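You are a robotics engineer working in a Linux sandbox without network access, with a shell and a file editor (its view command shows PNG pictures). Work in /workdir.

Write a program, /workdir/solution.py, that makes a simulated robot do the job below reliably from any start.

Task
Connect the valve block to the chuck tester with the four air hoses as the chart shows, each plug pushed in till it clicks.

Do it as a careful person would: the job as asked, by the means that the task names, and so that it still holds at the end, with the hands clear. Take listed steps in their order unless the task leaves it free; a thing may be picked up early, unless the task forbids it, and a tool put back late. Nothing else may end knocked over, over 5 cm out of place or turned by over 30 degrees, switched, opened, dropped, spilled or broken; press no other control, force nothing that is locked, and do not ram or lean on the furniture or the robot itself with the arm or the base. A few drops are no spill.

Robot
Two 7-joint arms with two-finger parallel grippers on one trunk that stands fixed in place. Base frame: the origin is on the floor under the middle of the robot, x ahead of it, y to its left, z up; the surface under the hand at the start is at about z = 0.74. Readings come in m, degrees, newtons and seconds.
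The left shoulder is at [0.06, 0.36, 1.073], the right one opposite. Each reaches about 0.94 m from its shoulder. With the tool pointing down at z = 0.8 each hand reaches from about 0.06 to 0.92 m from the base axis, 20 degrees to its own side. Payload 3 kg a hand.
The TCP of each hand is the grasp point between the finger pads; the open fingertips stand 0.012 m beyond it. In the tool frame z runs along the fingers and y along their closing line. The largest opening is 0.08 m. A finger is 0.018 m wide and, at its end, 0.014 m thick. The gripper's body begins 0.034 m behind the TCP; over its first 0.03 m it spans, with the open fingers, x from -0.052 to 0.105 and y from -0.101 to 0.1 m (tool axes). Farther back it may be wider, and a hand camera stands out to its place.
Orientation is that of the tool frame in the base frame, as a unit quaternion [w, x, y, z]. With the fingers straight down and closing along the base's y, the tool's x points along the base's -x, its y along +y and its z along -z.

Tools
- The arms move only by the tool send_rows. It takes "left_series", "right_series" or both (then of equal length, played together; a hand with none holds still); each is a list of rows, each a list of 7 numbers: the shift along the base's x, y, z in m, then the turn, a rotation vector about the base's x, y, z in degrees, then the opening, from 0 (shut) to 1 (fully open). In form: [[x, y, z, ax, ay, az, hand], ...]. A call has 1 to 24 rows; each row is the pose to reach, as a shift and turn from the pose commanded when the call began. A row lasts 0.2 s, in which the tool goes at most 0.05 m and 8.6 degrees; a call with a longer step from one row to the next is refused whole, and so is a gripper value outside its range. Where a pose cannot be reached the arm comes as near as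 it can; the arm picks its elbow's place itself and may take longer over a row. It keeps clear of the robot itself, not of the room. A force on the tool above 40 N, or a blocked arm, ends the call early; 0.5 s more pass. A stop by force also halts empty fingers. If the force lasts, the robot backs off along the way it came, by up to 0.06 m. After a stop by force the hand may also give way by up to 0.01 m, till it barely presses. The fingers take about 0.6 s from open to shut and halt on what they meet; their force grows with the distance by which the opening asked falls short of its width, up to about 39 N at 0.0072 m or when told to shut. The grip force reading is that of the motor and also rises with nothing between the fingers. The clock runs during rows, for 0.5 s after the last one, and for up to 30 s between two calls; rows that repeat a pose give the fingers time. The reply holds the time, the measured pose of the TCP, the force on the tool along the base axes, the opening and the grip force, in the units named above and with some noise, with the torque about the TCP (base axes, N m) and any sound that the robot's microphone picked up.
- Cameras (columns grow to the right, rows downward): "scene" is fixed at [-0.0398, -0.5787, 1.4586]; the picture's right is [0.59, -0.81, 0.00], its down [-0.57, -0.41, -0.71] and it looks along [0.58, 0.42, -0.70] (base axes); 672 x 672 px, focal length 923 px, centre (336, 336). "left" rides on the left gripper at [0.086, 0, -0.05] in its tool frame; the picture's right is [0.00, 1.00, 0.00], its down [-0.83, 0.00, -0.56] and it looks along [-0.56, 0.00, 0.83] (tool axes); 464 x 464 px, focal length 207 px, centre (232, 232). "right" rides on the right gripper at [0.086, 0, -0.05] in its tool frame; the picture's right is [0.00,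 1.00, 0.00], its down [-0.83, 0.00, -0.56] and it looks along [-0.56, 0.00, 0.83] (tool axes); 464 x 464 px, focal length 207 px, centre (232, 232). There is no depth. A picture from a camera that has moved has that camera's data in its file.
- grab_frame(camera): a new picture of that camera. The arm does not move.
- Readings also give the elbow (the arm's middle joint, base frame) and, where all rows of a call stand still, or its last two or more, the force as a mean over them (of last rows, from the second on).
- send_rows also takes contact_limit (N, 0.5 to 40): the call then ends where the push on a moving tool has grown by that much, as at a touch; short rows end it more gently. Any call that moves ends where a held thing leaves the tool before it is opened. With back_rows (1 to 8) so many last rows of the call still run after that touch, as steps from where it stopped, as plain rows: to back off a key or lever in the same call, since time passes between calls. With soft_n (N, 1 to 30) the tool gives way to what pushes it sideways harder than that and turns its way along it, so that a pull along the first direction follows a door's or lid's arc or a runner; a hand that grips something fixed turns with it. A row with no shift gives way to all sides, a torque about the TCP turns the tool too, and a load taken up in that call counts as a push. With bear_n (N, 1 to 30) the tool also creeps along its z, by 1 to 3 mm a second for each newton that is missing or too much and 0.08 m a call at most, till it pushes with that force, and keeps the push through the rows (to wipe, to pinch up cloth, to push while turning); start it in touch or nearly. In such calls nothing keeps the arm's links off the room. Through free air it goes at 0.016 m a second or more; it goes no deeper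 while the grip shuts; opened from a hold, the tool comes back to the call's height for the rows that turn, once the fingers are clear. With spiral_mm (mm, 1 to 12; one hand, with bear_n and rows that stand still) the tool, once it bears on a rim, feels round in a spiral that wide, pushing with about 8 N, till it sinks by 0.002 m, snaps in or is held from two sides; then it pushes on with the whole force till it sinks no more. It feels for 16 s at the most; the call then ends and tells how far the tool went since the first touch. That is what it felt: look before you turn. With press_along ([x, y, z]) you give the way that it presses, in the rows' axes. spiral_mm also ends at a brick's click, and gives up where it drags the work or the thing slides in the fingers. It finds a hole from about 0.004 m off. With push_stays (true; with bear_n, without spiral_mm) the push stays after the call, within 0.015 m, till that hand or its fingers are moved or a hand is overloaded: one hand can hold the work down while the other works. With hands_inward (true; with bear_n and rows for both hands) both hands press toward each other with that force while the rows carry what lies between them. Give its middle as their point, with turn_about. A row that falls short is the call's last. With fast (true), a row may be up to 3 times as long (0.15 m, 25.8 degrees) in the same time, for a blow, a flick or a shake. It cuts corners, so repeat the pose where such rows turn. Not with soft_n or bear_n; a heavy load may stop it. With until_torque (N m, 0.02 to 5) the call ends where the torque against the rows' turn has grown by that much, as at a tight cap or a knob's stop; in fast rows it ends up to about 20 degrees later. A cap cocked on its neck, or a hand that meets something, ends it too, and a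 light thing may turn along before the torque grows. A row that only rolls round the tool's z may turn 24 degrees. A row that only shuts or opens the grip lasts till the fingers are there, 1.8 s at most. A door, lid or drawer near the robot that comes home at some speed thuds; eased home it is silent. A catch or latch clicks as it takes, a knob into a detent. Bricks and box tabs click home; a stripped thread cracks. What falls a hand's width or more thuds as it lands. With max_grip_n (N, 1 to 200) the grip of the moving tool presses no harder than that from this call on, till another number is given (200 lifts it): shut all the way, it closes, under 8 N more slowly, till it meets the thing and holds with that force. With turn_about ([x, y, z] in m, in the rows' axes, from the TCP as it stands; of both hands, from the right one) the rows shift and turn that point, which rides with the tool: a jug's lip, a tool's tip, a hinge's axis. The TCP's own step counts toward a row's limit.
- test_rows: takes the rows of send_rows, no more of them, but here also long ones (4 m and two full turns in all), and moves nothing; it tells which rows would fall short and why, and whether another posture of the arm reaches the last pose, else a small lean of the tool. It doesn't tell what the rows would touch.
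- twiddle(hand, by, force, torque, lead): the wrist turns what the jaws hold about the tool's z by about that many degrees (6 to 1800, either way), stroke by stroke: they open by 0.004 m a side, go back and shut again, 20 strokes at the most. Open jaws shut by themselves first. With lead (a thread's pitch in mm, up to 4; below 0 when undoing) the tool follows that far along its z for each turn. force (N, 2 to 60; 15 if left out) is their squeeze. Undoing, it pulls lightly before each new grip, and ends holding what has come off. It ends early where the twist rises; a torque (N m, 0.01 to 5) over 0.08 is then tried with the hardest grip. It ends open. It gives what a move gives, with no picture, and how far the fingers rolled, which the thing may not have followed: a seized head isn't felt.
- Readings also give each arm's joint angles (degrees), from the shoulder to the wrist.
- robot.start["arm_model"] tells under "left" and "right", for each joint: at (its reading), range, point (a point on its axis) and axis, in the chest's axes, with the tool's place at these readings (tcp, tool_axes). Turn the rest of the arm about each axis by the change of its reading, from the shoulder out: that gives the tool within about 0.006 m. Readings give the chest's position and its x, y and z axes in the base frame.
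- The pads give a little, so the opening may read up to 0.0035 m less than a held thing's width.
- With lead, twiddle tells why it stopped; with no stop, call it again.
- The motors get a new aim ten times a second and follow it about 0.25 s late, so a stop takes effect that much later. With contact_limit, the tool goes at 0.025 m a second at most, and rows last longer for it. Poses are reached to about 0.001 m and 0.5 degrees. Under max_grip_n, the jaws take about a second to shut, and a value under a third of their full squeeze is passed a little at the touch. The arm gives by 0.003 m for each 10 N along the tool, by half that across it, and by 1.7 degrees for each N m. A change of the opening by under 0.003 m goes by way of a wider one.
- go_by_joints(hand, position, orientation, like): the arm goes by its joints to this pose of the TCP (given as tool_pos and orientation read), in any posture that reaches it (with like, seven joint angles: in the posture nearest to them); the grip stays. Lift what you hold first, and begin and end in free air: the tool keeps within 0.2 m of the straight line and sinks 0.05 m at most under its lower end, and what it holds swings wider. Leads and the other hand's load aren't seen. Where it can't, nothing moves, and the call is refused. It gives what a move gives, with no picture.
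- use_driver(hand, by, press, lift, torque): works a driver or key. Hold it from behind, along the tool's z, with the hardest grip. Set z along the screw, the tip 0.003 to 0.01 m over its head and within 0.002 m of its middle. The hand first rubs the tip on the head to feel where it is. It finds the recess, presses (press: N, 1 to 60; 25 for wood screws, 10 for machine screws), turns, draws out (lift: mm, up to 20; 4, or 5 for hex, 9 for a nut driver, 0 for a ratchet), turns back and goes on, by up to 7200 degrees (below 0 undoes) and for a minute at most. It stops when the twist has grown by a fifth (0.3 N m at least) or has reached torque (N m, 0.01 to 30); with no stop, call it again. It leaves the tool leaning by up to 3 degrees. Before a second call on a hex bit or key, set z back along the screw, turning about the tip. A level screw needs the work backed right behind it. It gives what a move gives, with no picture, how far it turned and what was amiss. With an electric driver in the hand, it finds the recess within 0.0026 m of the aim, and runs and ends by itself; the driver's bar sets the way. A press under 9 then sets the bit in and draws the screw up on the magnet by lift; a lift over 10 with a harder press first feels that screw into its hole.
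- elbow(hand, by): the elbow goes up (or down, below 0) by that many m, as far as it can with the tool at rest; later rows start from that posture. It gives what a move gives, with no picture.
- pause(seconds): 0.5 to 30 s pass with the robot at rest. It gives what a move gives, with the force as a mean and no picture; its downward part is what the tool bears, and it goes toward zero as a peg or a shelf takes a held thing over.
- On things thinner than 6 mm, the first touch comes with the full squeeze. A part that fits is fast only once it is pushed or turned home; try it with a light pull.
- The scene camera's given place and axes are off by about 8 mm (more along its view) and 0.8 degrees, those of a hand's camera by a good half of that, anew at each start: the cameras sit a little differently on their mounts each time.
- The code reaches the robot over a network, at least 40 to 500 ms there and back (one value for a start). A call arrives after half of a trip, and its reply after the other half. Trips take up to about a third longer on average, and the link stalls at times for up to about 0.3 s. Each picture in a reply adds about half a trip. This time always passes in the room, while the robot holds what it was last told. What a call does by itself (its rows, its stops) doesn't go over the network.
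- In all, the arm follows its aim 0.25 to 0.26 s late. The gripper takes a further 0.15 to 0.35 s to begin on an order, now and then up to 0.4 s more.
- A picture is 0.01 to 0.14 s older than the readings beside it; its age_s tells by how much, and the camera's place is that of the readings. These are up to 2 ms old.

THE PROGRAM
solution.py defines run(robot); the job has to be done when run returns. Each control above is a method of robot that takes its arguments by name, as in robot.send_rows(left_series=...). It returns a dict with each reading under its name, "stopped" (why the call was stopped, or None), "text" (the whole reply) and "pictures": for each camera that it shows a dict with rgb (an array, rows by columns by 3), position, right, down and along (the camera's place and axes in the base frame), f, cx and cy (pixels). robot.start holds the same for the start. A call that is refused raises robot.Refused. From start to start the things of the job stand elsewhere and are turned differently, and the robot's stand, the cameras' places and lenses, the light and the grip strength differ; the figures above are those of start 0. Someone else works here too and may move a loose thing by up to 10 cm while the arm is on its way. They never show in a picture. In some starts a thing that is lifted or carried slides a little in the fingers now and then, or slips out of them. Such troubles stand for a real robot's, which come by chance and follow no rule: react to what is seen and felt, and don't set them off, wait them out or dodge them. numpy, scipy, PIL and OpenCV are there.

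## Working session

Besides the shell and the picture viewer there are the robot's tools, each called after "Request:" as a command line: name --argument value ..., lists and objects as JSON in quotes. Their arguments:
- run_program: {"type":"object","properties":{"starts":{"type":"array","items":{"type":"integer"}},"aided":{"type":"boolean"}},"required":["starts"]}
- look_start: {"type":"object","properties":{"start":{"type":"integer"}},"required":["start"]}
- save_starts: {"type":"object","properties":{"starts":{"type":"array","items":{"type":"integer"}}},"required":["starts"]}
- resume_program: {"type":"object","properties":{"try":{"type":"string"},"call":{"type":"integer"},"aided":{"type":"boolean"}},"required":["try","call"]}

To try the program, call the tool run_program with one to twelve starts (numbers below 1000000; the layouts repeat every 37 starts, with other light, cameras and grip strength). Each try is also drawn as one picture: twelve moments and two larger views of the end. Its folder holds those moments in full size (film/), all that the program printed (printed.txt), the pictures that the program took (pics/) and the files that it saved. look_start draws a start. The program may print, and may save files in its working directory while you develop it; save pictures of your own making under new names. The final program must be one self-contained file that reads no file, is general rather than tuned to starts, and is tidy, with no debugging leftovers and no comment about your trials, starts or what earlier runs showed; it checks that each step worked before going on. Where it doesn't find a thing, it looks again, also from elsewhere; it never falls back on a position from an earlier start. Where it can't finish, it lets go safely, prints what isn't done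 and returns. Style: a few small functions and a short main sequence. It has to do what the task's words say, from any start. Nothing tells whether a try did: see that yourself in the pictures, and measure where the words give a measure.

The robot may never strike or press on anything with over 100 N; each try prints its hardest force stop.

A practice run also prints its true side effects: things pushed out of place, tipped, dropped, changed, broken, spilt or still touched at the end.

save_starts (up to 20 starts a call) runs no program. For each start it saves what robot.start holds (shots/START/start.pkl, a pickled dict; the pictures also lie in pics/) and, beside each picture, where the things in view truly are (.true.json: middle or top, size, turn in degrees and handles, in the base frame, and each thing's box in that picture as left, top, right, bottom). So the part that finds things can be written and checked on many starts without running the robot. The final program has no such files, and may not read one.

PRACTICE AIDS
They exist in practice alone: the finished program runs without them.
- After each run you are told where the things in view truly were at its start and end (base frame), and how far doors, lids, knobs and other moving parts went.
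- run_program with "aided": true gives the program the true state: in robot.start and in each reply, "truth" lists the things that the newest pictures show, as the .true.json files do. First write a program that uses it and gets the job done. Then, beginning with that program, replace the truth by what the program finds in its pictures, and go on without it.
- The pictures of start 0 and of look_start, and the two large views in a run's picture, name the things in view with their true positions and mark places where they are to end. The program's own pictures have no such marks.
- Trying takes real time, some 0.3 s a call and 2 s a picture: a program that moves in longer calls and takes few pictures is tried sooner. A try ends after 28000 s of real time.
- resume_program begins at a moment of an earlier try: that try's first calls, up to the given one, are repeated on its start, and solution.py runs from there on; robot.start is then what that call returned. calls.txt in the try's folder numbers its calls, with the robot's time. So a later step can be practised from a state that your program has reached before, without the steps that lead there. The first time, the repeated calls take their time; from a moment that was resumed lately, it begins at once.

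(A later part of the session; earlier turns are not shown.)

Request:
run_program --starts '[7,26,19,44,63,70,39,47,50,54,69,37]'

```text
start 7: the program ran to its end; ended at 434 s after 237 calls; force stops 0; side effects: none; picture: runs/024_start7/film.png
truly, at the start (base frame, m): red air hose middle [0.533, -0.082, 0.747]; red hose plug middle [0.612, 0.149, 0.748], turned -179.0 degrees; red hose plug middle [0.471, -0.317, 0.748], turned 11.0 degrees; blue air hose middle [0.337, -0.06, 0.744]; blue hose plug middle [0.347, 0.185, 0.748], turned -169.0 degrees; yellow air hose middle [0.574, -0.089, 0.744]; yellow hose plug middle [0.52, 0.15, 0.748], turned -157.0 degrees; yellow hose plug middle [0.602, -0.332, 0.748], turned -156.0 degrees; green air hose middle [0.498, 0.003, 0.747]; green hose plug middle [0.454, 0.242, 0.748], turned 16.0 degrees; green hose plug middle [0.467, -0.235, 0.748], turned 161.0 degrees; hose chart middle [0.848, -0.102, 0.873], turned -88.0 degrees; brass height sleeve middle [0.54, -0.56, 0.794], turned -90.0 degrees
truly, at the end (base frame, m): red air hose middle [0.504, -0.043, 0.772]; red hose plug middle [0.61, 0.11, 0.785], turned 166.0 degrees; red hose plug middle [0.61, -0.19, 0.785], turned 166.0 degrees; blue air hose middle [0.504, -0.081, 0.767]; blue hose plug middle [0.61, 0.07, 0.785], turned -87.0 degrees; blue hose plug middle [0.61, -0.23, 0.785], turned -126.0 degrees; yellow air hose middle [0.484, -0.038, 0.765]; yellow hose plug middle [0.61, 0.03, 0.785], turned -90.0 degrees; yellow hose plug middle [0.61, -0.11, 0.785], turned -91.0 degrees; green air hose middle [0.483, -0.074, 0.769]; green hose plug middle [0.61, -0.01, 0.785], turned -90.0 degrees; green hose plug middle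 [0.61, -0.15, 0.785], turned -90.0 degrees; brass height sleeve middle [0.54, -0.56, 0.794], turned -90.0 degrees; round anvil middle [0.42, -0.56, 0.757], turned -90.0 degrees; anvil holder middle [0.42, -0.56, 0.747], turned -90.0 degrees; hose chart middle [0.848, -0.102, 0.873], turned -88.0 degrees
All eight plugs have clicked in and are seen home.
~yL ~yR J ~rL J yR bR bL rR gR (22:13,1) yL gL+20 rL

start 26: the program ran to its end; ended at 539 s after 285 calls; force stops 0; side effects: none; picture: runs/024_start26/film.png
truly, at the start (base frame, m): red air hose middle [0.549, -0.139, 0.744]; red hose plug middle [0.556, 0.107, 0.748], turned -169.0 degrees; red hose plug middle [0.541, -0.384, 0.748], turned -165.0 degrees; blue air hose middle [0.328, -0.212, 0.744]; blue hose plug middle [0.334, 0.033, 0.748], turned -168.0 degrees; blue hose plug middle [0.323, -0.458, 0.748], turned -172.0 degrees; yellow air hose middle [0.493, -0.23, 0.744]; yellow hose plug middle [0.485, 0.015, 0.748], turned -159.0 degrees; yellow hose plug middle [0.5, -0.476, 0.748], turned -160.0 degrees; green air hose middle [0.419, -0.176, 0.744]; green hose plug middle [0.446, 0.068, 0.748], turned -174.0 degrees; green hose plug middle [0.391, -0.42, 0.748], turned -173.0 degrees; brass height sleeve middle [0.49, -0.66, 0.794], turned -90.0 degrees; round anvil middle [0.37, -0.66, 0.757], turned -90.0 degrees; anvil holder middle [0.37, -0.66, 0.747], turned -90.0 degrees; hose chart middle [0.788, -0.21, 0.873], turned -80.0 degrees
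truly, at the end (base frame, m): red air hose middle [0.455, -0.141, 0.764]; red hose plug middle [0.56, 0.01, 0.785], turned 39.0 degrees; red hose plug middle [0.56, -0.29, 0.785], turned -89.0 degrees; blue air hose middle [0.456, -0.182, 0.762]; blue hose plug middle [0.56, -0.03, 0.785], turned 1.0 degrees; blue hose plug middle [0.561, -0.33, 0.785], turned -113.0 degrees; yellow air hose middle [0.435, -0.147, 0.763]; yellow hose plug middle [0.56, -0.07, 0.785], turned 31.0 degrees; yellow hose plug middle [0.561, -0.21, 0.785], turned -120.0 degrees; green air hose middle [0.434, -0.184, 0.766]; green hose plug middle [0.56, -0.11, 0.785], turned 101.0 degrees; green hose plug middle [0.561, -0.25, 0.785], turned -88.0 degrees; brass height sleeve middle [0.49, -0.66, 0.794], turned -90.0 degrees; round anvil middle [0.37, -0.66, 0.757], turned -90.0 degrees; anvil holder middle [0.37, -0.66, 0.747], turned -90.0 degrees; hose chart middle [0.788, -0.21, 0.873], turned -80.0 degrees
All eight plugs have clicked in and are seen home.
J ~yL ~rR ~rL J bL bR rL+40 rR+60 !pick_up@162 rR+30 yL+30 yR J gL gR !check_hold@260 gR

start 19: the program ran to its end; ended at 513 s after 285 calls; force stops 0; side effects: none; picture: runs/024_start19/film.png
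truly, at the start (base frame, m): red air hose middle [0.544, -0.155, 0.746]; red hose plug middle [0.485, 0.082, 0.748], turned 173.0 degrees; red hose plug middle [0.556, -0.398, 0.748], turned 154.0 degrees; blue air hose middle [0.374, -0.072, 0.745]; blue hose plug middle [0.441, 0.164, 0.748], turned 44.0 degrees; blue hose plug middle [0.301, -0.307, 0.748], turned 144.0 degrees; yellow air hose middle [0.527, -0.169, 0.744]; yellow hose plug middle [0.559, 0.072, 0.748], turned 178.0 degrees; yellow hose plug middle [0.476, -0.408, 0.748], turned 166.0 degrees; green air hose middle [0.368, -0.159, 0.744]; green hose plug middle [0.377, 0.086, 0.748], turned -166.0 degrees; green hose plug middle [0.353, -0.404, 0.748], turned -168.0 degrees; hose chart middle [0.794, -0.23, 0.873], turned -93.0 degrees; brass height sleeve middle [0.49, -0.61, 0.794], turned -90.0 degrees
truly, at the end (base frame, m): red air hose middle [0.454, -0.094, 0.765]; red hose plug middle [0.56, 0.06, 0.785], turned -89.0 degrees; red hose plug middle [0.561, -0.24, 0.785], turned 142.0 degrees; blue air hose middle [0.453, -0.131, 0.771]; blue hose plug middle [0.56, 0.02, 0.785], turned -90.0 degrees; blue hose plug middle [0.561, -0.28, 0.785], turned -124.0 degrees; yellow air hose middle [0.435, -0.096, 0.762]; yellow hose plug middle [0.56, -0.02, 0.785], turned -12.0 degrees; yellow hose plug middle [0.561, -0.16, 0.785], turned -105.0 degrees; green air hose middle [0.435, -0.138, 0.766]; green hose plug middle [0.56, -0.06, 0.785], turned -174.0 degrees; green hose plug middle [0.561, -0.2, 0.785], turned 125.0 degrees; brass height sleeve middle [0.49, -0.61, 0.794], turned -90.0 degrees; round anvil middle [0.37, -0.61, 0.757], turned -90.0 degrees; anvil holder middle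 [0.37, -0.61, 0.747], turned -90.0 degrees; hose chart middle [0.794, -0.23, 0.873], turned -93.0 degrees
All eight plugs have clicked in and are seen home.
~rL ~yL J ~rR ~yL ~rR J rR+60 yL-10 yR gR J bR bL+20 (22:27,-0) (30:0,1) !push_in@213 bL rL+35 gL

start 44: the program ran to its end; ended at 555 s after 255 calls; force stops 0; side effects: none; picture: runs/024_start44/film.png
truly, at the start (base frame, m): red air hose middle [0.533, -0.082, 0.747]; red hose plug middle [0.612, 0.149, 0.748], turned -179.0 degrees; red hose plug middle [0.471, -0.317, 0.748], turned 11.0 degrees; blue air hose middle [0.337, -0.06, 0.744]; blue hose plug middle [0.347, 0.185, 0.748], turned -169.0 degrees; blue hose plug middle [0.326, -0.306, 0.748], turned -173.0 degrees; yellow air hose middle [0.574, -0.089, 0.744]; yellow hose plug middle [0.52, 0.15, 0.748], turned -157.0 degrees; yellow hose plug middle [0.602, -0.332, 0.748], turned -156.0 degrees; green air hose middle [0.498, 0.003, 0.747]; green hose plug middle [0.454, 0.242, 0.748], turned 16.0 degrees; green hose plug middle [0.467, -0.235, 0.748], turned 161.0 degrees; brass height sleeve middle [0.54, -0.56, 0.794], turned -90.0 degrees
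truly, at the end (base frame, m): red air hose middle [0.505, -0.04, 0.773]; red hose plug middle [0.61, 0.11, 0.785], turned 91.0 degrees; red hose plug middle [0.61, -0.19, 0.785], turned 89.0 degrees; blue air hose middle [0.504, -0.083, 0.769]; blue hose plug middle [0.61, 0.07, 0.785], turned -82.0 degrees; blue hose plug middle [0.61, -0.23, 0.785], turned -102.0 degrees; yellow air hose middle [0.485, -0.045, 0.762]; yellow hose plug middle [0.61, 0.03, 0.785], turned -90.0 degrees; yellow hose plug middle [0.61, -0.11, 0.785], turned -116.0 degrees; green air hose middle [0.483, -0.085, 0.769]; green hose plug middle [0.61, -0.01, 0.785], turned -90.0 degrees; green hose plug middle [0.61, -0.15, 0.785], turned -91.0 degrees; brass height sleeve middle [0.54, -0.56, 0.794], turned -90.0 degrees; round anvil middle [0.42, -0.56, 0.757], turned -90.0 degrees; anvil holder middle [0.42, -0.56, 0.747], turned -90.0 degrees; hose chart middle [0.848, -0.102, 0.873], turned -88.0 degrees
All eight plugs have clicked in and are seen home.
~yL ~yR J ~rL J yR bR rL+60 !pick_up@125 gR+5 yL rL bL+20 (22:15,2) (30:0,1) rR gL

start 63: the program ran to its end; ended at 487 s after 238 calls; force stops 0; side effects: none; picture: runs/024_start63/film.png
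truly, at the start (base frame, m): red air hose middle [0.549, -0.139, 0.744]; red hose plug middle [0.556, 0.107, 0.748], turned -169.0 degrees; red hose plug middle [0.541, -0.384, 0.748], turned -165.0 degrees; blue air hose middle [0.328, -0.212, 0.744]; blue hose plug middle [0.334, 0.033, 0.748], turned -168.0 degrees; blue hose plug middle [0.323, -0.458, 0.748], turned -172.0 degrees; yellow air hose middle [0.493, -0.23, 0.744]; yellow hose plug middle [0.485, 0.015, 0.748], turned -159.0 degrees; yellow hose plug middle [0.5, -0.476, 0.748], turned -160.0 degrees; green air hose middle [0.419, -0.176, 0.744]; green hose plug middle [0.446, 0.068, 0.748], turned -174.0 degrees; green hose plug middle [0.391, -0.42, 0.748], turned -173.0 degrees; hose chart middle [0.788, -0.21, 0.873], turned -80.0 degrees; brass height sleeve middle [0.49, -0.66, 0.794], turned -90.0 degrees
truly, at the end (base frame, m): red air hose middle [0.455, -0.142, 0.764]; red hose plug middle [0.56, 0.01, 0.785], turned -55.0 degrees; red hose plug middle [0.561, -0.29, 0.785], turned -74.0 degrees; blue air hose middle [0.456, -0.182, 0.762]; blue hose plug middle [0.56, -0.03, 0.785], turned -75.0 degrees; blue hose plug middle [0.561, -0.33, 0.785], turned -103.0 degrees; yellow air hose middle [0.435, -0.151, 0.764]; yellow hose plug middle [0.56, -0.07, 0.785], turned -93.0 degrees; yellow hose plug middle [0.561, -0.21, 0.785], turned -154.0 degrees; green air hose middle [0.434, -0.184, 0.766]; green hose plug middle [0.561, -0.11, 0.785], turned 48.0 degrees; green hose plug middle [0.561, -0.25, 0.785], turned 90.0 degrees; brass height sleeve middle [0.49, -0.66, 0.794], turned -90.0 degrees; round anvil middle [0.37, -0.66, 0.757], turned -90.0 degrees; anvil holder middle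 [0.37, -0.66, 0.747], turned -90.0 degrees; hose chart middle [0.788, -0.21, 0.873], turned -80.0 degrees
All eight plugs have clicked in and are seen home.
~yL ~rR ~rL J bL bR rL+35 gL+15 yR-25 rR J gR yL

start 70: the program ran to its end; ended at 462 s after 254 calls; force stops 0; side effects: none; picture: runs/024_start70/film.png
truly, at the start (base frame, m): red air hose middle [0.535, -0.153, 0.744]; red hose plug middle [0.548, 0.092, 0.748], turned 172.0 degrees; red hose plug middle [0.522, -0.398, 0.748], turned 98.0 degrees; blue air hose middle [0.336, -0.166, 0.744]; blue hose plug middle [0.288, 0.075, 0.748], turned -159.0 degrees; blue hose plug middle [0.383, -0.407, 0.748], turned 165.0 degrees; yellow air hose middle [0.477, -0.08, 0.744]; yellow hose plug middle [0.502, 0.164, 0.748], turned 174.0 degrees; yellow hose plug middle [0.451, -0.324, 0.748], turned 85.0 degrees; green air hose middle [0.392, -0.113, 0.745]; green hose plug middle [0.34, 0.123, 0.748], turned -178.0 degrees; green hose plug middle [0.513, -0.321, 0.751], turned -34.0 degrees; brass height sleeve middle [0.49, -0.56, 0.794], turned -90.0 degrees
truly, at the end (base frame, m): red air hose middle [0.455, -0.044, 0.763]; red hose plug middle [0.56, 0.11, 0.785], turned -90.0 degrees; red hose plug middle [0.56, -0.19, 0.785], turned -92.0 degrees; blue air hose middle [0.453, -0.081, 0.773]; blue hose plug middle [0.56, 0.07, 0.785], turned -100.0 degrees; blue hose plug middle [0.56, -0.23, 0.785], turned 30.0 degrees; yellow air hose middle [0.434, -0.046, 0.765]; yellow hose plug middle [0.56, 0.03, 0.785], turned 91.0 degrees; yellow hose plug middle [0.56, -0.11, 0.785], turned 95.0 degrees; green air hose middle [0.435, -0.083, 0.763]; green hose plug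 middle [0.56, -0.01, 0.785], turned 90.0 degrees; green hose plug middle [0.56, -0.15, 0.785], turned 89.0 degrees; brass height sleeve middle [0.49, -0.56, 0.794], turned -90.0 degrees; round anvil middle [0.37, -0.56, 0.757], turned -90.0 degrees; anvil holder middle [0.37, -0.56, 0.747], turned -90.0 degrees; hose chart middle [0.818, -0.136, 0.873], turned -89.0 degrees
All eight plugs have clicked in and are seen home.
~yL ~gR J ~rL J rR rL yL !check_hold@124 yL gL gR+5 yR-25 bR-10 J bL

start 39: the program ran to its end; ended at 464 s after 245 calls; force stops 0; side effects: none; picture: runs/024_start39/film.png
truly, at the start (base frame, m): red air hose middle [0.472, -0.094, 0.745]; red hose plug middle [0.415, 0.144, 0.748], turned -174.0 degrees; red hose plug middle [0.537, -0.331, 0.748], turned -2.0 degrees; blue air hose middle [0.317, -0.096, 0.744]; blue hose plug middle [0.304, 0.15, 0.748], turned -164.0 degrees; blue hose plug middle [0.33, -0.341, 0.748], turned -167.0 degrees; yellow air hose middle [0.491, -0.114, 0.744]; yellow hose plug middle [0.52, 0.128, 0.748], turned -169.0 degrees; yellow hose plug middle [0.455, -0.356, 0.748], turned 176.0 degrees; green air hose middle [0.343, -0.013, 0.744]; green hose plug middle [0.344, 0.233, 0.748], turned -169.0 degrees; green hose plug middle [0.34, -0.258, 0.748], turned -168.0 degrees; brass height sleeve middle [0.49, -0.56, 0.794], turned -90.0 degrees; hose chart middle [0.794, -0.123, 0.873], turned -88.0 degrees; round anvil middle [0.37, -0.56, 0.757], turned -90.0 degrees; anvil holder middle [0.37, -0.56, 0.747], turned -90.0 degrees
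truly, at the end (base frame, m): red air hose middle [0.454, -0.042, 0.767]; red hose plug middle [0.56, 0.11, 0.785], turned 95.0 degrees; red hose plug middle [0.56, -0.19, 0.785], turned -109.0 degrees; blue air hose middle [0.453, -0.081, 0.775]; blue hose plug middle [0.56, 0.07, 0.785], turned 133.0 degrees; blue hose plug middle [0.561, -0.23, 0.785], turned -25.0 degrees; yellow air hose middle [0.435, -0.046, 0.762]; yellow hose plug middle [0.56, 0.03, 0.785], turned -45.0 degrees; yellow hose plug middle [0.56, -0.11, 0.785], turned 26.0 degrees; green air hose middle [0.434, -0.088, 0.767]; green hose plug middle [0.56, -0.01, 0.785], turned -69.0 degrees; green hose plug middle [0.56, -0.15, 0.785], turned 45.0 degrees; brass height sleeve middle [0.49, -0.56, 0.794], turned -90.0 degrees; round anvil middle [0.37, -0.56, 0.757], turned -90.0 degrees; anvil holder middle [0.37, -0.56, 0.747], turned -90.0 degrees; hose chart middle [0.794, -0.123, 0.873], turned -88.0 degrees
All eight plugs have clicked in and are seen home.
~yL J ~rR J rR+60 !check_hold@76 rR yL-5 yR gL rL gR+20 J bL bR

start 47: the program ran to its end; ended at 477 s after 240 calls; force stops 0; side effects: none; picture: runs/024_start47/film.png
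truly, at the start (base frame, m): red air hose middle [0.651, 0.018, 0.744]; red hose plug middle [0.658, 0.263, 0.748], turned -169.0 degrees; red hose plug middle [0.643, -0.228, 0.748], turned -165.0 degrees; blue air hose middle [0.451, -0.091, 0.744]; blue hose plug middle [0.414, 0.152, 0.748], turned -158.0 degrees; blue hose plug middle [0.487, -0.334, 0.748], turned -161.0 degrees; yellow air hose middle [0.546, -0.065, 0.745]; yellow hose plug middle [0.56, 0.18, 0.748], turned 151.0 degrees; yellow hose plug middle [0.51, -0.307, 0.749], turned -105.0 degrees; green air hose middle [0.487, -0.098, 0.744]; green hose plug middle [0.488, 0.141, 0.748], turned 158.0 degrees; green hose plug middle [0.582, -0.311, 0.748], turned -161.0 degrees; brass height sleeve middle [0.59, -0.51, 0.794], turned -90.0 degrees
truly, at the end (base frame, m): red air hose middle [0.556, 0.008, 0.761]; red hose plug middle [0.66, 0.16, 0.785], turned -48.0 degrees; red hose plug middle [0.66, -0.14, 0.785], turned 137.0 degrees; blue air hose middle [0.551, -0.031, 0.771]; blue hose plug middle [0.66, 0.12, 0.785], turned -39.0 degrees; blue hose plug middle [0.66, -0.18, 0.785], turned -96.0 degrees; yellow air hose middle [0.535, 0.009, 0.762]; yellow hose plug middle [0.66, 0.08, 0.785], turned 89.0 degrees; yellow hose plug middle [0.66, -0.06, 0.785], turned 96.0 degrees; green air hose middle [0.543, -0.017, 0.766]; green hose plug middle [0.66, 0.04, 0.785], turned -60.0 degrees; green hose plug middle [0.66, -0.1, 0.785], turned 90.0 degrees; brass height sleeve middle [0.59, -0.51, 0.794], turned -90.0 degrees; round anvil middle [0.47, -0.51, 0.757], turned -90.0 degrees; anvil holder middle [0.47, -0.51, 0.747], turned -90.0 degrees; hose chart middle [0.887, -0.099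, 0.873], turned -92.0 degrees
All eight plugs have clicked in and are seen home.
~yL ~rR J ~rL J rL rR J yR J gR (22:19,0) yL bR gL bL

start 50: the program ran to its end; ended at 474 s after 247 calls; force stops 0; side effects: none; picture: runs/024_start50/film.png
truly, at the start (base frame, m): red air hose middle [0.491, -0.21, 0.744]; red hose plug middle [0.564, 0.024, 0.748], turned 160.0 degrees; red hose plug middle [0.409, -0.441, 0.748], turned 154.0 degrees; blue air hose middle [0.28, -0.081, 0.744]; blue hose plug middle [0.287, -0.327, 0.748], turned -169.0 degrees; yellow air hose middle [0.48, -0.063, 0.745]; yellow hose plug middle [0.475, 0.181, 0.748], turned -22.0 degrees; yellow hose plug middle [0.542, -0.297, 0.748], turned -68.0 degrees; green air hose middle [0.36, -0.119, 0.744]; green hose plug middle [0.353, 0.126, 0.748], turned -166.0 degrees; green hose plug middle [0.368, -0.365, 0.748], turned -165.0 degrees; brass height sleeve middle [0.49, -0.61, 0.794], turned -90.0 degrees; hose chart middle [0.776, -0.136, 0.873], turned -103.0 degrees; round anvil middle [0.37, -0.61, 0.757], turned -90.0 degrees
truly, at the end (base frame, m): red air hose middle [0.456, -0.092, 0.763]; red hose plug middle [0.56, 0.06, 0.785], turned -92.0 degrees; red hose plug middle [0.561, -0.24, 0.785], turned -80.0 degrees; blue air hose middle [0.453, -0.131, 0.774]; blue hose plug middle [0.56, 0.02, 0.785], turned -94.0 degrees; blue hose plug middle [0.561, -0.28, 0.785], turned 112.0 degrees; yellow air hose middle [0.435, -0.097, 0.763]; yellow hose plug middle [0.56, -0.02, 0.785], turned -79.0 degrees; yellow hose plug middle [0.56, -0.16, 0.785], turned -90.0 degrees; green air hose middle [0.435, -0.137, 0.766]; green hose plug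 middle [0.561, -0.06, 0.785], turned 104.0 degrees; green hose plug middle [0.561, -0.2, 0.785], turned 109.0 degrees; brass height sleeve middle [0.49, -0.61, 0.794], turned -90.0 degrees; round anvil middle [0.37, -0.61, 0.757], turned -90.0 degrees; anvil holder middle [0.37, -0.61, 0.747], turned -90.0 degrees; hose chart middle [0.776, -0.136, 0.873], turned -103.0 degrees
All eight plugs have clicked in and are seen home.
~yR J ~rL ~yR ~rL J yL yR+10 rR J rL gR gL bL bR

start 54: the program ran to its end; ended at 428 s after 238 calls; force stops 1, the hardest at 40 N; side effects: none; picture: runs/024_start54/film.png
truly, at the start (base frame, m): red air hose middle [0.524, -0.174, 0.744]; red hose plug middle [0.56, 0.064, 0.748], turned -176.0 degrees; red hose plug middle [0.447, -0.405, 0.748], turned 141.0 degrees; blue air hose middle [0.314, -0.104, 0.744]; blue hose plug middle [0.32, 0.142, 0.748], turned -168.0 degrees; blue hose plug middle [0.306, -0.349, 0.748], turned -172.0 degrees; yellow air hose middle [0.497, -0.026, 0.745]; yellow hose plug middle [0.488, 0.219, 0.748], turned -168.0 degrees; yellow hose plug middle [0.506, -0.272, 0.749], turned -88.0 degrees; green air hose middle [0.358, -0.073, 0.744]; green hose plug middle [0.356, 0.173, 0.748], turned -168.0 degrees; green hose plug middle [0.361, -0.318, 0.748], turned -167.0 degrees; hose chart middle [0.802, -0.149, 0.873], turned -88.0 degrees; brass height sleeve middle [0.49, -0.56, 0.794], turned -90.0 degrees
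truly, at the end (base frame, m): red air hose middle [0.456, -0.042, 0.761]; red hose plug middle [0.56, 0.11, 0.785], turned -77.0 degrees; red hose plug middle [0.56, -0.19, 0.785], turned 108.0 degrees; blue air hose middle [0.454, -0.082, 0.769]; blue hose plug middle [0.56, 0.07, 0.785], turned -95.0 degrees; blue hose plug middle [0.561, -0.23, 0.785], turned -99.0 degrees; yellow air hose middle [0.435, -0.045, 0.761]; yellow hose plug middle [0.56, 0.03, 0.785], turned -80.0 degrees; yellow hose plug middle [0.561, -0.11, 0.785], turned -163.0 degrees; green air hose middle [0.434, -0.084, 0.769]; green hose plug middle [0.56, -0.01, 0.785], turned 112.0 degrees; green hose plug middle [0.56, -0.15, 0.785], turned 115.0 degrees; brass height sleeve middle [0.49, -0.56, 0.794], turned -90.0 degrees; round anvil middle [0.37, -0.56, 0.757], turned -90.0 degrees; anvil holder middle [0.37, -0.56, 0.747], turned -90.0 degrees; hose chart middle [0.802, -0.149, 0.873], turned -88.0 degrees
All eight plugs have clicked in and are seen home.
~yR J ~rL J ~rL rR-25 yR rL yL gR F@163 J gL bR bL

start 69: the program ran to its end; ended at 567 s after 257 calls; force stops 0; side effects: none; picture: runs/024_start69/film.png
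truly, at the start (base frame, m): red air hose middle [0.494, -0.121, 0.746]; red hose plug middle [0.444, 0.12, 0.748], turned 164.0 degrees; red hose plug middle [0.533, -0.363, 0.748], turned 159.0 degrees; blue air hose middle [0.335, -0.1, 0.744]; blue hose plug middle [0.34, 0.146, 0.748], turned -168.0 degrees; blue hose plug middle [0.33, -0.345, 0.748], turned -172.0 degrees; yellow air hose middle [0.483, -0.113, 0.744]; yellow hose plug middle [0.524, 0.127, 0.748], turned 176.0 degrees; yellow hose plug middle [0.449, -0.354, 0.748], turned -178.0 degrees; green air hose middle [0.392, -0.034, 0.744]; green hose plug middle [0.409, 0.211, 0.748], turned -172.0 degrees; green hose plug middle [0.375, -0.279, 0.748], turned -171.0 degrees; brass height sleeve middle [0.49, -0.56, 0.794], turned -90.0 degrees; round anvil middle [0.37, -0.56, 0.757], turned -90.0 degrees; anvil holder middle [0.37, -0.56, 0.747], turned -90.0 degrees; hose chart middle [0.752, -0.081, 0.873], turned -91.0 degrees
truly, at the end (base frame, m): red air hose middle [0.455, -0.044, 0.765]; red hose plug middle [0.56, 0.11, 0.785], turned -90.0 degrees; red hose plug middle [0.561, -0.19, 0.785], turned 176.0 degrees; blue air hose middle [0.453, -0.083, 0.769]; blue hose plug middle [0.56, 0.07, 0.785], turned -83.0 degrees; blue hose plug middle [0.561, -0.23, 0.785], turned -98.0 degrees; yellow air hose middle [0.435, -0.045, 0.761]; yellow hose plug middle [0.56, 0.03, 0.785], turned -33.0 degrees; yellow hose plug middle [0.561, -0.11, 0.785], turned -96.0 degrees; green air hose middle [0.434, -0.084, 0.769]; green hose plug middle [0.56, -0.01, 0.785], turned -71.0 degrees; green hose plug middle [0.561, -0.15, 0.785], turned -99.0 degrees; brass height sleeve middle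 [0.49, -0.56, 0.794], turned -90.0 degrees; round anvil middle [0.37, -0.56, 0.757], turned -90.0 degrees; anvil holder middle [0.37, -0.56, 0.747], turned -90.0 degrees; hose chart middle [0.752, -0.081, 0.873], turned -91.0 degrees
All eight plugs have clicked in and are seen home.
~rL J ~yL J ~rR J rR+40 yL-15 yR gR bR J gL+10 rL !carry@212 rL bL

start 37: the program ran to its end; ended at 449 s after 241 calls; force stops 0; side effects: none; picture: runs/024_start37/film.png
truly, at the start (base frame, m): red air hose middle [0.536, -0.126, 0.744]; red hose plug middle [0.54, 0.12, 0.748], turned -168.0 degrees; red hose plug middle [0.532, -0.371, 0.748], turned -164.0 degrees; blue air hose middle [0.313, -0.094, 0.744]; blue hose plug middle [0.298, 0.151, 0.748], turned -164.0 degrees; blue hose plug middle [0.326, -0.339, 0.748], turned -167.0 degrees; yellow air hose middle [0.478, -0.021, 0.744]; yellow hose plug middle [0.508, 0.222, 0.748], turned -168.0 degrees; yellow hose plug middle [0.447, -0.265, 0.748], turned -169.0 degrees; green air hose middle [0.421, -0.14, 0.744]; green hose plug middle [0.401, 0.105, 0.748], turned -163.0 degrees; green hose plug middle [0.441, -0.384, 0.748], turned -162.0 degrees; hose chart middle [0.792, -0.141, 0.873], turned -96.0 degrees; brass height sleeve middle [0.49, -0.56, 0.794], turned -90.0 degrees
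truly, at the end (base frame, m): red air hose middle [0.456, -0.04, 0.764]; red hose plug middle [0.56, 0.11, 0.785], turned 90.0 degrees; red hose plug middle [0.56, -0.19, 0.785], turned -97.0 degrees; blue air hose middle [0.453, -0.082, 0.771]; blue hose plug middle [0.56, 0.07, 0.785], turned 172.0 degrees; blue hose plug middle [0.56, -0.23, 0.785], turned -94.0 degrees; yellow air hose middle [0.435, -0.044, 0.763]; yellow hose plug middle [0.56, 0.03, 0.785], turned -100.0 degrees; yellow hose plug middle [0.56, -0.11, 0.785], turned 90.0 degrees; green air hose middle [0.433, -0.084, 0.771]; green hose plug middle [0.56, -0.01, 0.785], turned 100.0 degrees; green hose plug middle [0.56, -0.15, 0.785], turned 90.0 degrees; brass height sleeve middle [0.49, -0.56, 0.794], turned -90.0 degrees; round anvil middle [0.37, -0.56, 0.757], turned -90.0 degrees; anvil holder middle [0.37, -0.56, 0.747], turned -90.0 degrees; hose chart middle [0.792, -0.141, 0.873], turned -96.0 degrees
All eight plugs have clicked in and are seen home.
~rR J ~rL J ~rL J rR-5 rL+60 yR gR yL gL bR J bL
```

```bash
cd /workdir && wc -l src/*.py && cat src/a_head.py src/b_arm.py
```

```text
   41 src/a_head.py
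  116 src/b_arm.py
  129 src/c_view.py
   94 src/d_plug.py
  143 src/e_bench.py
  299 src/f_work.py
   13 src/t_j.py
   15 src/t_prof.py
   13 src/t_side.py
   18 src/t_survey.py
   48 src/t_tilt.py
   75 src/z_debug.py
 1004 total
"""Connects the valve block to the chuck tester with four air hoses."""
from collections import Counter
from contextlib import suppress
from dataclasses import dataclass
from itertools import product

import cv2
import numpy as np
from scipy.optimize import least_squares
from scipy.spatial.transform import Rotation

# The chart: valve port and tester port of each hose. Labels run from the robot's left.
CHART = {"red": ("1", "BOOST"), "blue": ("2", "OPEN"), "yellow": ("3", "BLOW"), "green": ("4", "SEAT")}
LABELS = {"left": ("1", "2", "3", "4"), "right": ("BLOW", "SEAT", "BOOST", "OPEN")}
SIDE = {"left": 1, "right": -1}
# Hue in degrees, and the saturation at the edge of a hose against the bench.
TINTS = {"red": (2, 0.45), "yellow": (46, 0.54), "green": (132, 0.33), "blue": (220, 0.42)}

# Sizes in m.
BENCH_Z, PLUG_Z = 0.74, 0.748
PORT_HEIGHT, PORT_PITCH, BLOCK_OFFSET, RING_RADIUS = 0.045, 0.04, 0.11, 0.0043
HALF_BODY, TIP_AHEAD, SEATED_REAR = 0.015, 0.030, 0.028
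SHOULDER, WRIST_BEHIND, LEAST_REACH = np.array([0.06, 0.36, 1.073]), 0.207, 0.305
# Joint angles in degrees, far from all limits and with the elbow a little outward.
EASY_POSTURE = [-5.0, -10.0, 20.0, 140.0, 5.0, 60.0, 5.0]
UP = np.array([0.0, 0.0, 1.0])


class Trouble(Exception):
    """A step did not work."""


def towards(heading):
    """The level unit vector of a heading in degrees."""
    return np.array([np.cos(np.radians(heading)), np.sin(np.radians(heading)), 0.0])


def wrap(angle, middle=0.0):
    return (angle - middle + 180.0) % 360.0 - 180.0 + middle


# ---------------------------------------------------------------- arms

def attitude(heading, lean, roll=0.0):
    """The tool's rotation: the camera on the heading's side, the fingers pointing `lean` that way."""
    return Rotation.from_euler("ZYX", [heading, -lean, 180.0 + roll], degrees=True)


def cramp(name, pos, angles):
    """How much further ahead the hand has to be for its wrist to keep off the shoulder."""
    wrist = pos - attitude(*angles).apply([0, 0, WRIST_BEHIND]) - SHOULDER * [1, SIDE[name], 1]
    return max(np.sqrt(max(LEAST_REACH ** 2 - wrist[1:] @ wrist[1:], 0)) - wrist[0], 0)


class Arm:
    """One arm with its camera. Keeps the commanded pose, from which rows are counted."""

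    def __init__(self, robot, name):
        self.robot, self.name, self.side = robot, name, SIDE[name]
        self.reply = robot.start
        self.opening = self.read("width")
        self.mount = np.zeros(6)
        self.heading = 180.0 * self.side
        self.resync()

    def read(self, what):
        return np.array(self.reply[f"{self.name}_{what}"], float)

    @property
    def pos(self):
        return self.read("tool_pos")

    @property
    def rot(self):
        return Rotation.from_quat(np.roll(self.read("orientation"), -1))

    def resync(self):
        """Takes the measured pose as the commanded one."""
        self.aim, self.aim_rot = self.pos, self.rot
        heading, pitch, roll = self.rot.as_euler("ZYX", degrees=True)
        self.heading, self.lean, self.roll = wrap(heading, self.heading), -pitch, wrap(roll - 180.0)

    def send(self, poses, **options):
        """Plays (position, rotation) pairs as rows; tells whether they all ran."""
        rows = [[*(pos - self.aim), *(rot * self.aim_rot.inv()).as_rotvec(degrees=True),
                 min(self.opening / 0.08, 1.0)] for pos, rot in poses]
        self.reply = self.robot.send_rows(**{f"{self.name}_series": np.array(rows).tolist()}, **options)
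        self.aim, self.aim_rot = poses[-1]
        return not self.reply["stopped"]

    def move(self, pos, angles=None, step=0.04, **options):
        """Goes straight to a place and to (heading, lean, roll); tells whether it got there."""
        start = np.r_[self.aim, self.heading, self.lean, self.roll]
        end = np.r_[pos, start[3:] if angles is None else angles]
        way = end - start
        count = int(max(np.linalg.norm(way[:3]) / step, np.linalg.norm(way[3:]) / 7.0)) + 1
        points = np.linspace(start, end, count + 1)[1:]
        for part in np.array_split(points, (count + 23) // 24):
            ran = self.send([(p[:3], attitude(*p[3:])) for p in part], **options)
            self.heading, self.lean, self.roll = part[-1, 3:]
            turn_left = np.degrees((self.rot * self.aim_rot.inv()).magnitude())
            if not ran or np.linalg.norm(self.pos - self.aim) > 0.012 or turn_left > 4.0:
                self.resync()
                return False
        return True

    def go(self, pos, angles=None, step=0.04):
        """A move through free air, which has to arrive."""
        if not self.move(pos, angles, step):
            raise Trouble(f"the {self.name} hand did not reach {np.round(pos, 3)}")

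    def fly(self, pos, angles):
        """A move high above the bench, ended by the joints where they have strayed towards their limits."""
        if not self.move(pos, angles):
            self.move(pos)
        elif np.all(abs(self.read("joint angles") - EASY_POSTURE)[:6] < 35):
            return
        for higher in (0.0, 0.04, -0.04):
            with suppress(self.robot.Refused):
                self.reply = self.robot.go_by_joints(
                    hand=self.name, position=(pos + higher * UP).tolist(), like=EASY_POSTURE,
                    orientation=np.roll(attitude(*angles).as_quat(), 1).tolist())
                self.heading = angles[0]
                self.resync()
                if self.move(pos, angles):
                    return
        raise Trouble(f"the {self.name} hand did not get clear")

    def above(self, place, angles, height):
        """That much over a place, and further ahead where the arm would be cramped."""
        pos = place + height * UP
        return pos + [cramp(self.name, pos, angles), 0, 0]

    def rise(self):
        """Draws the fingers back along themselves to where nothing on the bench is in the way."""
        if self.aim[2] < 0.86:
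            fingers = self.aim_rot.apply(UP)
            self.move(self.above(self.aim + fingers * (0.86 - self.aim[2]) / fingers[2], (self.heading, self.lean), 0))

    def stay(self, rows=1, **options):
        return self.send([(self.aim, self.aim_rot)] * rows, **options)

    def grip(self, opening):
        self.opening = opening
        self.stay(3)

    def holds(self):
        """Whether the fingers are shut on something as wide as a plug."""
        return self.opening == 0 and 0.0135 < self.read("width") < 0.0195

    def snap(self):
        return self.robot.grab_frame(camera=self.name)["pictures"][self.name]

    def look(self):
        return View(self.snap(), self.mount)
```

```bash
cd /workdir && cat src/c_view.py src/d_plug.py
```

```text
# ---------------------------------------------------------------- pictures

class View:
    """A picture with its camera, corrected by the error of the camera's mount (shift, turn)."""

    def __init__(self, picture, mount):
        axes = np.column_stack([picture[k] for k in ("right", "down", "along")])
        self.rgb, self.f = np.asarray(picture["rgb"]), picture["f"]
        self.centre = np.array([picture["cx"], picture["cy"]]) - 0.5
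        self.pos = picture["position"] + axes @ mount[:3]
        self.axes = axes @ Rotation.from_rotvec(mount[3:]).as_matrix()

    def pixel(self, points):
        local = (points - self.pos) @ self.axes
        return self.centre + self.f * local[..., :2] / np.maximum(local[..., 2:], 1e-3)

    def sample(self, image, points):
        """The image's values at a two-dimensional array of points in the room."""
        return cv2.remap(image, self.pixel(points).astype(np.float32), None, cv2.INTER_LINEAR)


def grid(origin, first, second, reach_first, reach_second, step):
    """Points on a plane round the origin, rows along `first`, columns along `second`."""
    a, b = (step * np.arange(-round(r / step), round(r / step) + 1) for r in (reach_first, reach_second))
    return origin + a[:, None, None] * np.asarray(first) + b[None, :, None] * np.asarray(second)


def mean_over(image, weights):
    return cv2.filter2D(image, -1, weights / weights.sum())


def peak(scores):
    return np.unravel_index(np.argmax(scores), scores.shape)


# ---------------------------------------------------------------- the two blocks

@dataclass
class Row:
    """A row of ports: its middle, and the heading in which plugs go in."""
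    middle: np.ndarray
    heading: float

    def at(self, inward, leftward=0.0, up=0.0):
        return self.middle + inward * towards(self.heading) + leftward * towards(self.heading + 90) + up * UP

    def local(self, points):
        return (points - self.middle) @ np.column_stack([towards(self.heading), towards(self.heading + 90), UP])

    def ports(self):
        return np.array([self.at(0, k * PORT_PITCH) for k in (1.5, 0.5, -0.5, -1.5)])

    def block(self, name):
        return Row(self.at(0, SIDE[name] * BLOCK_OFFSET), self.heading)


def brass(rgb):
    hue, saturation, value = cv2.split(cv2.cvtColor(rgb, cv2.COLOR_RGB2HSV))
    return ((hue > 12) & (hue < 34) & (saturation > 105) & (value > 30)).astype(np.float32)


def spot_station(views):
    """The row of all eight brass collars, roughly, or None."""
    best, step = (0.5, None), 0.002
    collar = np.tile(np.repeat([-0.7, 0, 1, 0, -0.7], [5, 4, 7, 4, 5]), (7, 1)) / 49
    comb = np.zeros((1, 201))
    for name in SIDE:
        comb[0, 100 + np.round(Row(np.zeros(3), 0).block(name).ports()[:, 1] / step).astype(int)] = 1
    masks = [brass(view.rgb) for view in views]
    for heading in range(-16, 17, 2):
        points = grid([0.62, 0, BENCH_Z + PORT_HEIGHT], towards(heading), towards(heading + 90), 0.25, 0.6, step)
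        spots = np.max([cv2.filter2D(view.sample(mask, points), -1, collar) for view, mask in zip(views, masks)], axis=0)
        scores = np.exp(mean_over(np.log(np.maximum(spots, 0.005)), comb))
        if scores.max() > best[0]:
            best = scores.max(), Row(points[peak(scores)], heading)
    return best[1]


def spot_rings(view, block, reach):
    """Pixels of the steel rings round a block's four holes, as (index, pixel)."""
    step, half = 0.00025, 32
    a, b = step * np.mgrid[-half:half + 1, -half:half + 1]
    radius = np.hypot(a, b)
    ring, hole = np.exp(-((radius - RING_RADIUS) / 0.0006) ** 2), radius < 0.0033
    collar = (radius > 0.0055) & (radius < 0.0075)
    quarters = [a > abs(b), -a > abs(b), b > abs(a), -b > abs(a)]
    red, _, blue = cv2.split(view.rgb.astype(np.float32))

    def contrast(patch, bright, dark):
        steps = [mean_over(patch, bright * q) - mean_over(patch, dark * q) for q in quarters]
        return np.prod(np.maximum(steps, 0), axis=0) ** 0.25

    rings = []
    for k, port in enumerate(block.ports()):
        points = grid(port, UP, towards(block.heading + 90), reach + half * step, reach + half * step, step)
        score = (contrast(view.sample(blue, points), ring, hole | collar)
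                 * contrast(view.sample((red - blue) / (red + blue + 20), points), collar, hole) ** 2)
        inner = np.s_[half:-half, half:-half]
        if score[inner].max() > 0.1:
            rings.append((k, view.pixel(points[inner][peak(score[inner])])))
    return rings


def fit_block(pictures, block):
    """The block's row and the camera's mount error that fit the rings in the pictures, or None."""
    def unpack(x):
        return Row(x[6:9], np.degrees(x[9])), x[:6]

    def misses(x):
        ports, views = unpack(x)[0].ports(), [View(picture, x[:6]) for picture in pictures]
        return np.array([views[i].pixel(ports[k]) - pixel for i, k, pixel in rings]).reshape(-1, 2)

    def errors(x):
        return np.r_[(misses(x) * weights[:, None]).ravel(), 0.15 * x[:6] / np.repeat([0.004, 0.008], 3),
                     0.15 * (x[8] - BENCH_Z - PORT_HEIGHT) / 0.0003]

    x = np.r_[np.zeros(6), block.middle, np.radians(block.heading)]
    for count, reach, tolerances in ((3, 0.019, (100, 10, 3, 1.5)), (None, 0.014, (10, 3, 1.5)),
                                     (None, 0.003, (2, 1, 0.5))):
        rings = [(i, k, pixel) for i, picture in enumerate(pictures[:count])
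                 for k, pixel in spot_rings(View(picture, x[:6]), unpack(x)[0], reach)]
        if len(rings) < 6:
            return None
        for tolerance in tolerances:
            weights = 1 / np.hypot(1, np.hypot(*misses(x).T) / tolerance)
            x = least_squares(errors, x, method="lm").x
    return unpack(x) if np.sum(np.hypot(*misses(x).T) < 0.7) >= 3.3 * len(pictures) else None


# ---------------------------------------------------------------- plugs

@dataclass
class Plug:
    """A loose plug: the middle of its coloured body, and the heading of its tip."""
    colour: str
    middle: np.ndarray
    heading: float
    score: float

    def at(self, ahead, leftward=0.0, up=0.0):
        return Row(self.middle, self.heading).at(ahead, leftward, up)


def corners(row, ahead, leftward, up):
    return np.array([row.at(a, b, c) for a in ahead for b in leftward for c in up])


def outline(view, points):
    return cv2.convexHull(view.pixel(points).round().astype(np.int32))


def colour_masks(view, hidden=()):
    """For each hose, how surely each pixel shows it; blank within the hidden boxes."""
    hue, saturation, value = cv2.split(cv2.cvtColor(view.rgb.astype(np.float32), cv2.COLOR_RGB2HSV))
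    saturation[value < 35] = 0
    for box in hidden:
        cv2.fillConvexPoly(saturation, outline(view, box), 0)
    return {colour: np.clip(0.5 + (saturation - edge) / 0.12, 0, 1) * (abs(wrap(hue - middle)) < 22)
            for colour, (middle, edge) in TINTS.items()}


def plug_pattern(step):
    """Weights for a plug's outline, tip in the last rows, with its hose behind."""
    ahead, aside, _ = grid(np.zeros(3), [1, 0, 0], [0, 1, 0], 0.036, 0.016, step).transpose(2, 0, 1)
    along, across = abs(ahead), abs(aside)
    parts = ((1.0, (along < 0.015) & (across < 0.009)),
             (-0.5, (along < 0.015) & (across > 0.009) & (across < 0.014)),
             (-0.4, (along > 0.015) & (along < 0.020) & (across < 0.009)),
             (-0.2, (ahead > 0.023) & (across < 0.005)),
             (0.2, (ahead < -0.023) & (across < 0.005)))
    pattern = sum(weight * part / part.sum() for weight, part in parts).astype(np.float32)
    return cv2.GaussianBlur(pattern, (0, 0), 0.001 / step)


def match_plug(view, mask, colour, near, headings, reach, step):
    """The plug that fits the mask best near a place."""
    pattern, fits = plug_pattern(step), []
    for heading in headings:
        points = grid(near, towards(heading), towards(heading + 90), 0.036 + reach, 0.016 + reach, step)
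        scores = cv2.matchTemplate(view.sample(mask, points), pattern, cv2.TM_CCORR)
        middle = points[tuple(np.add(peak(scores), np.array(pattern.shape) // 2))]
        fits.append(Plug(colour, middle, heading, scores.max()))
    return max(fits, key=lambda plug: plug.score)


def find_plugs(view, mask, colour, points):
    """The plugs of one colour on a 1 mm grid of points, the best first."""
    filled = cv2.GaussianBlur(view.sample(mask, points), (0, 0), 5)
    plugs = []
    while filled.max() > 0.65 and len(plugs) < 30:
        spot = peak(filled)
        rough = match_plug(view, mask, colour, points[spot], range(0, 360, 15), 0.01, 0.001)
        plugs.append(match_plug(view, mask, colour, rough.middle, rough.heading + np.arange(-10, 11), 0.002, 0.0004))
        cv2.circle(filled, (int(spot[1]), int(spot[0])), 18, 0, -1)
    return distinct([plug for plug in plugs if plug.score > 0.62])


def distinct(plugs):
    """The plugs, the best first, without second sightings of the same one."""
    kept = []
    for plug in sorted(plugs, key=lambda plug: -plug.score):
        if all(np.linalg.norm(plug.middle - other.middle) > 0.055 for other in kept):
            kept.append(plug)
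    return kept


def with_tips(view, masks, plugs):
    """The view and its masks, with the steel ends of the plugs drawn in."""
    for plug in plugs:
        cv2.fillConvexPoly(masks[plug.colour], outline(view, corners(plug, (-0.022, 0.03), (-0.004, 0.004), (0,))), 1)
    return view, masks


def port_gap(view, colour, port):
    """How far a plug stands out of its port, judged by the rear end of its body; None if it is not there."""
    line = grid(port.at(-0.032, 0, 0.004), -towards(port.heading), towards(port.heading + 90), 0.016, 0.002, 0.00025)
    filled = view.sample(colour_masks(view)[colour], line).mean(axis=1) > 0.5
    behind = -SEATED_REAR - port.local(line[:, 0])[:, 0]
    if filled[behind < -0.002].mean() < 0.4:
        return None
    return behind[(behind > -0.002) & ~filled].min(initial=0.017)
```

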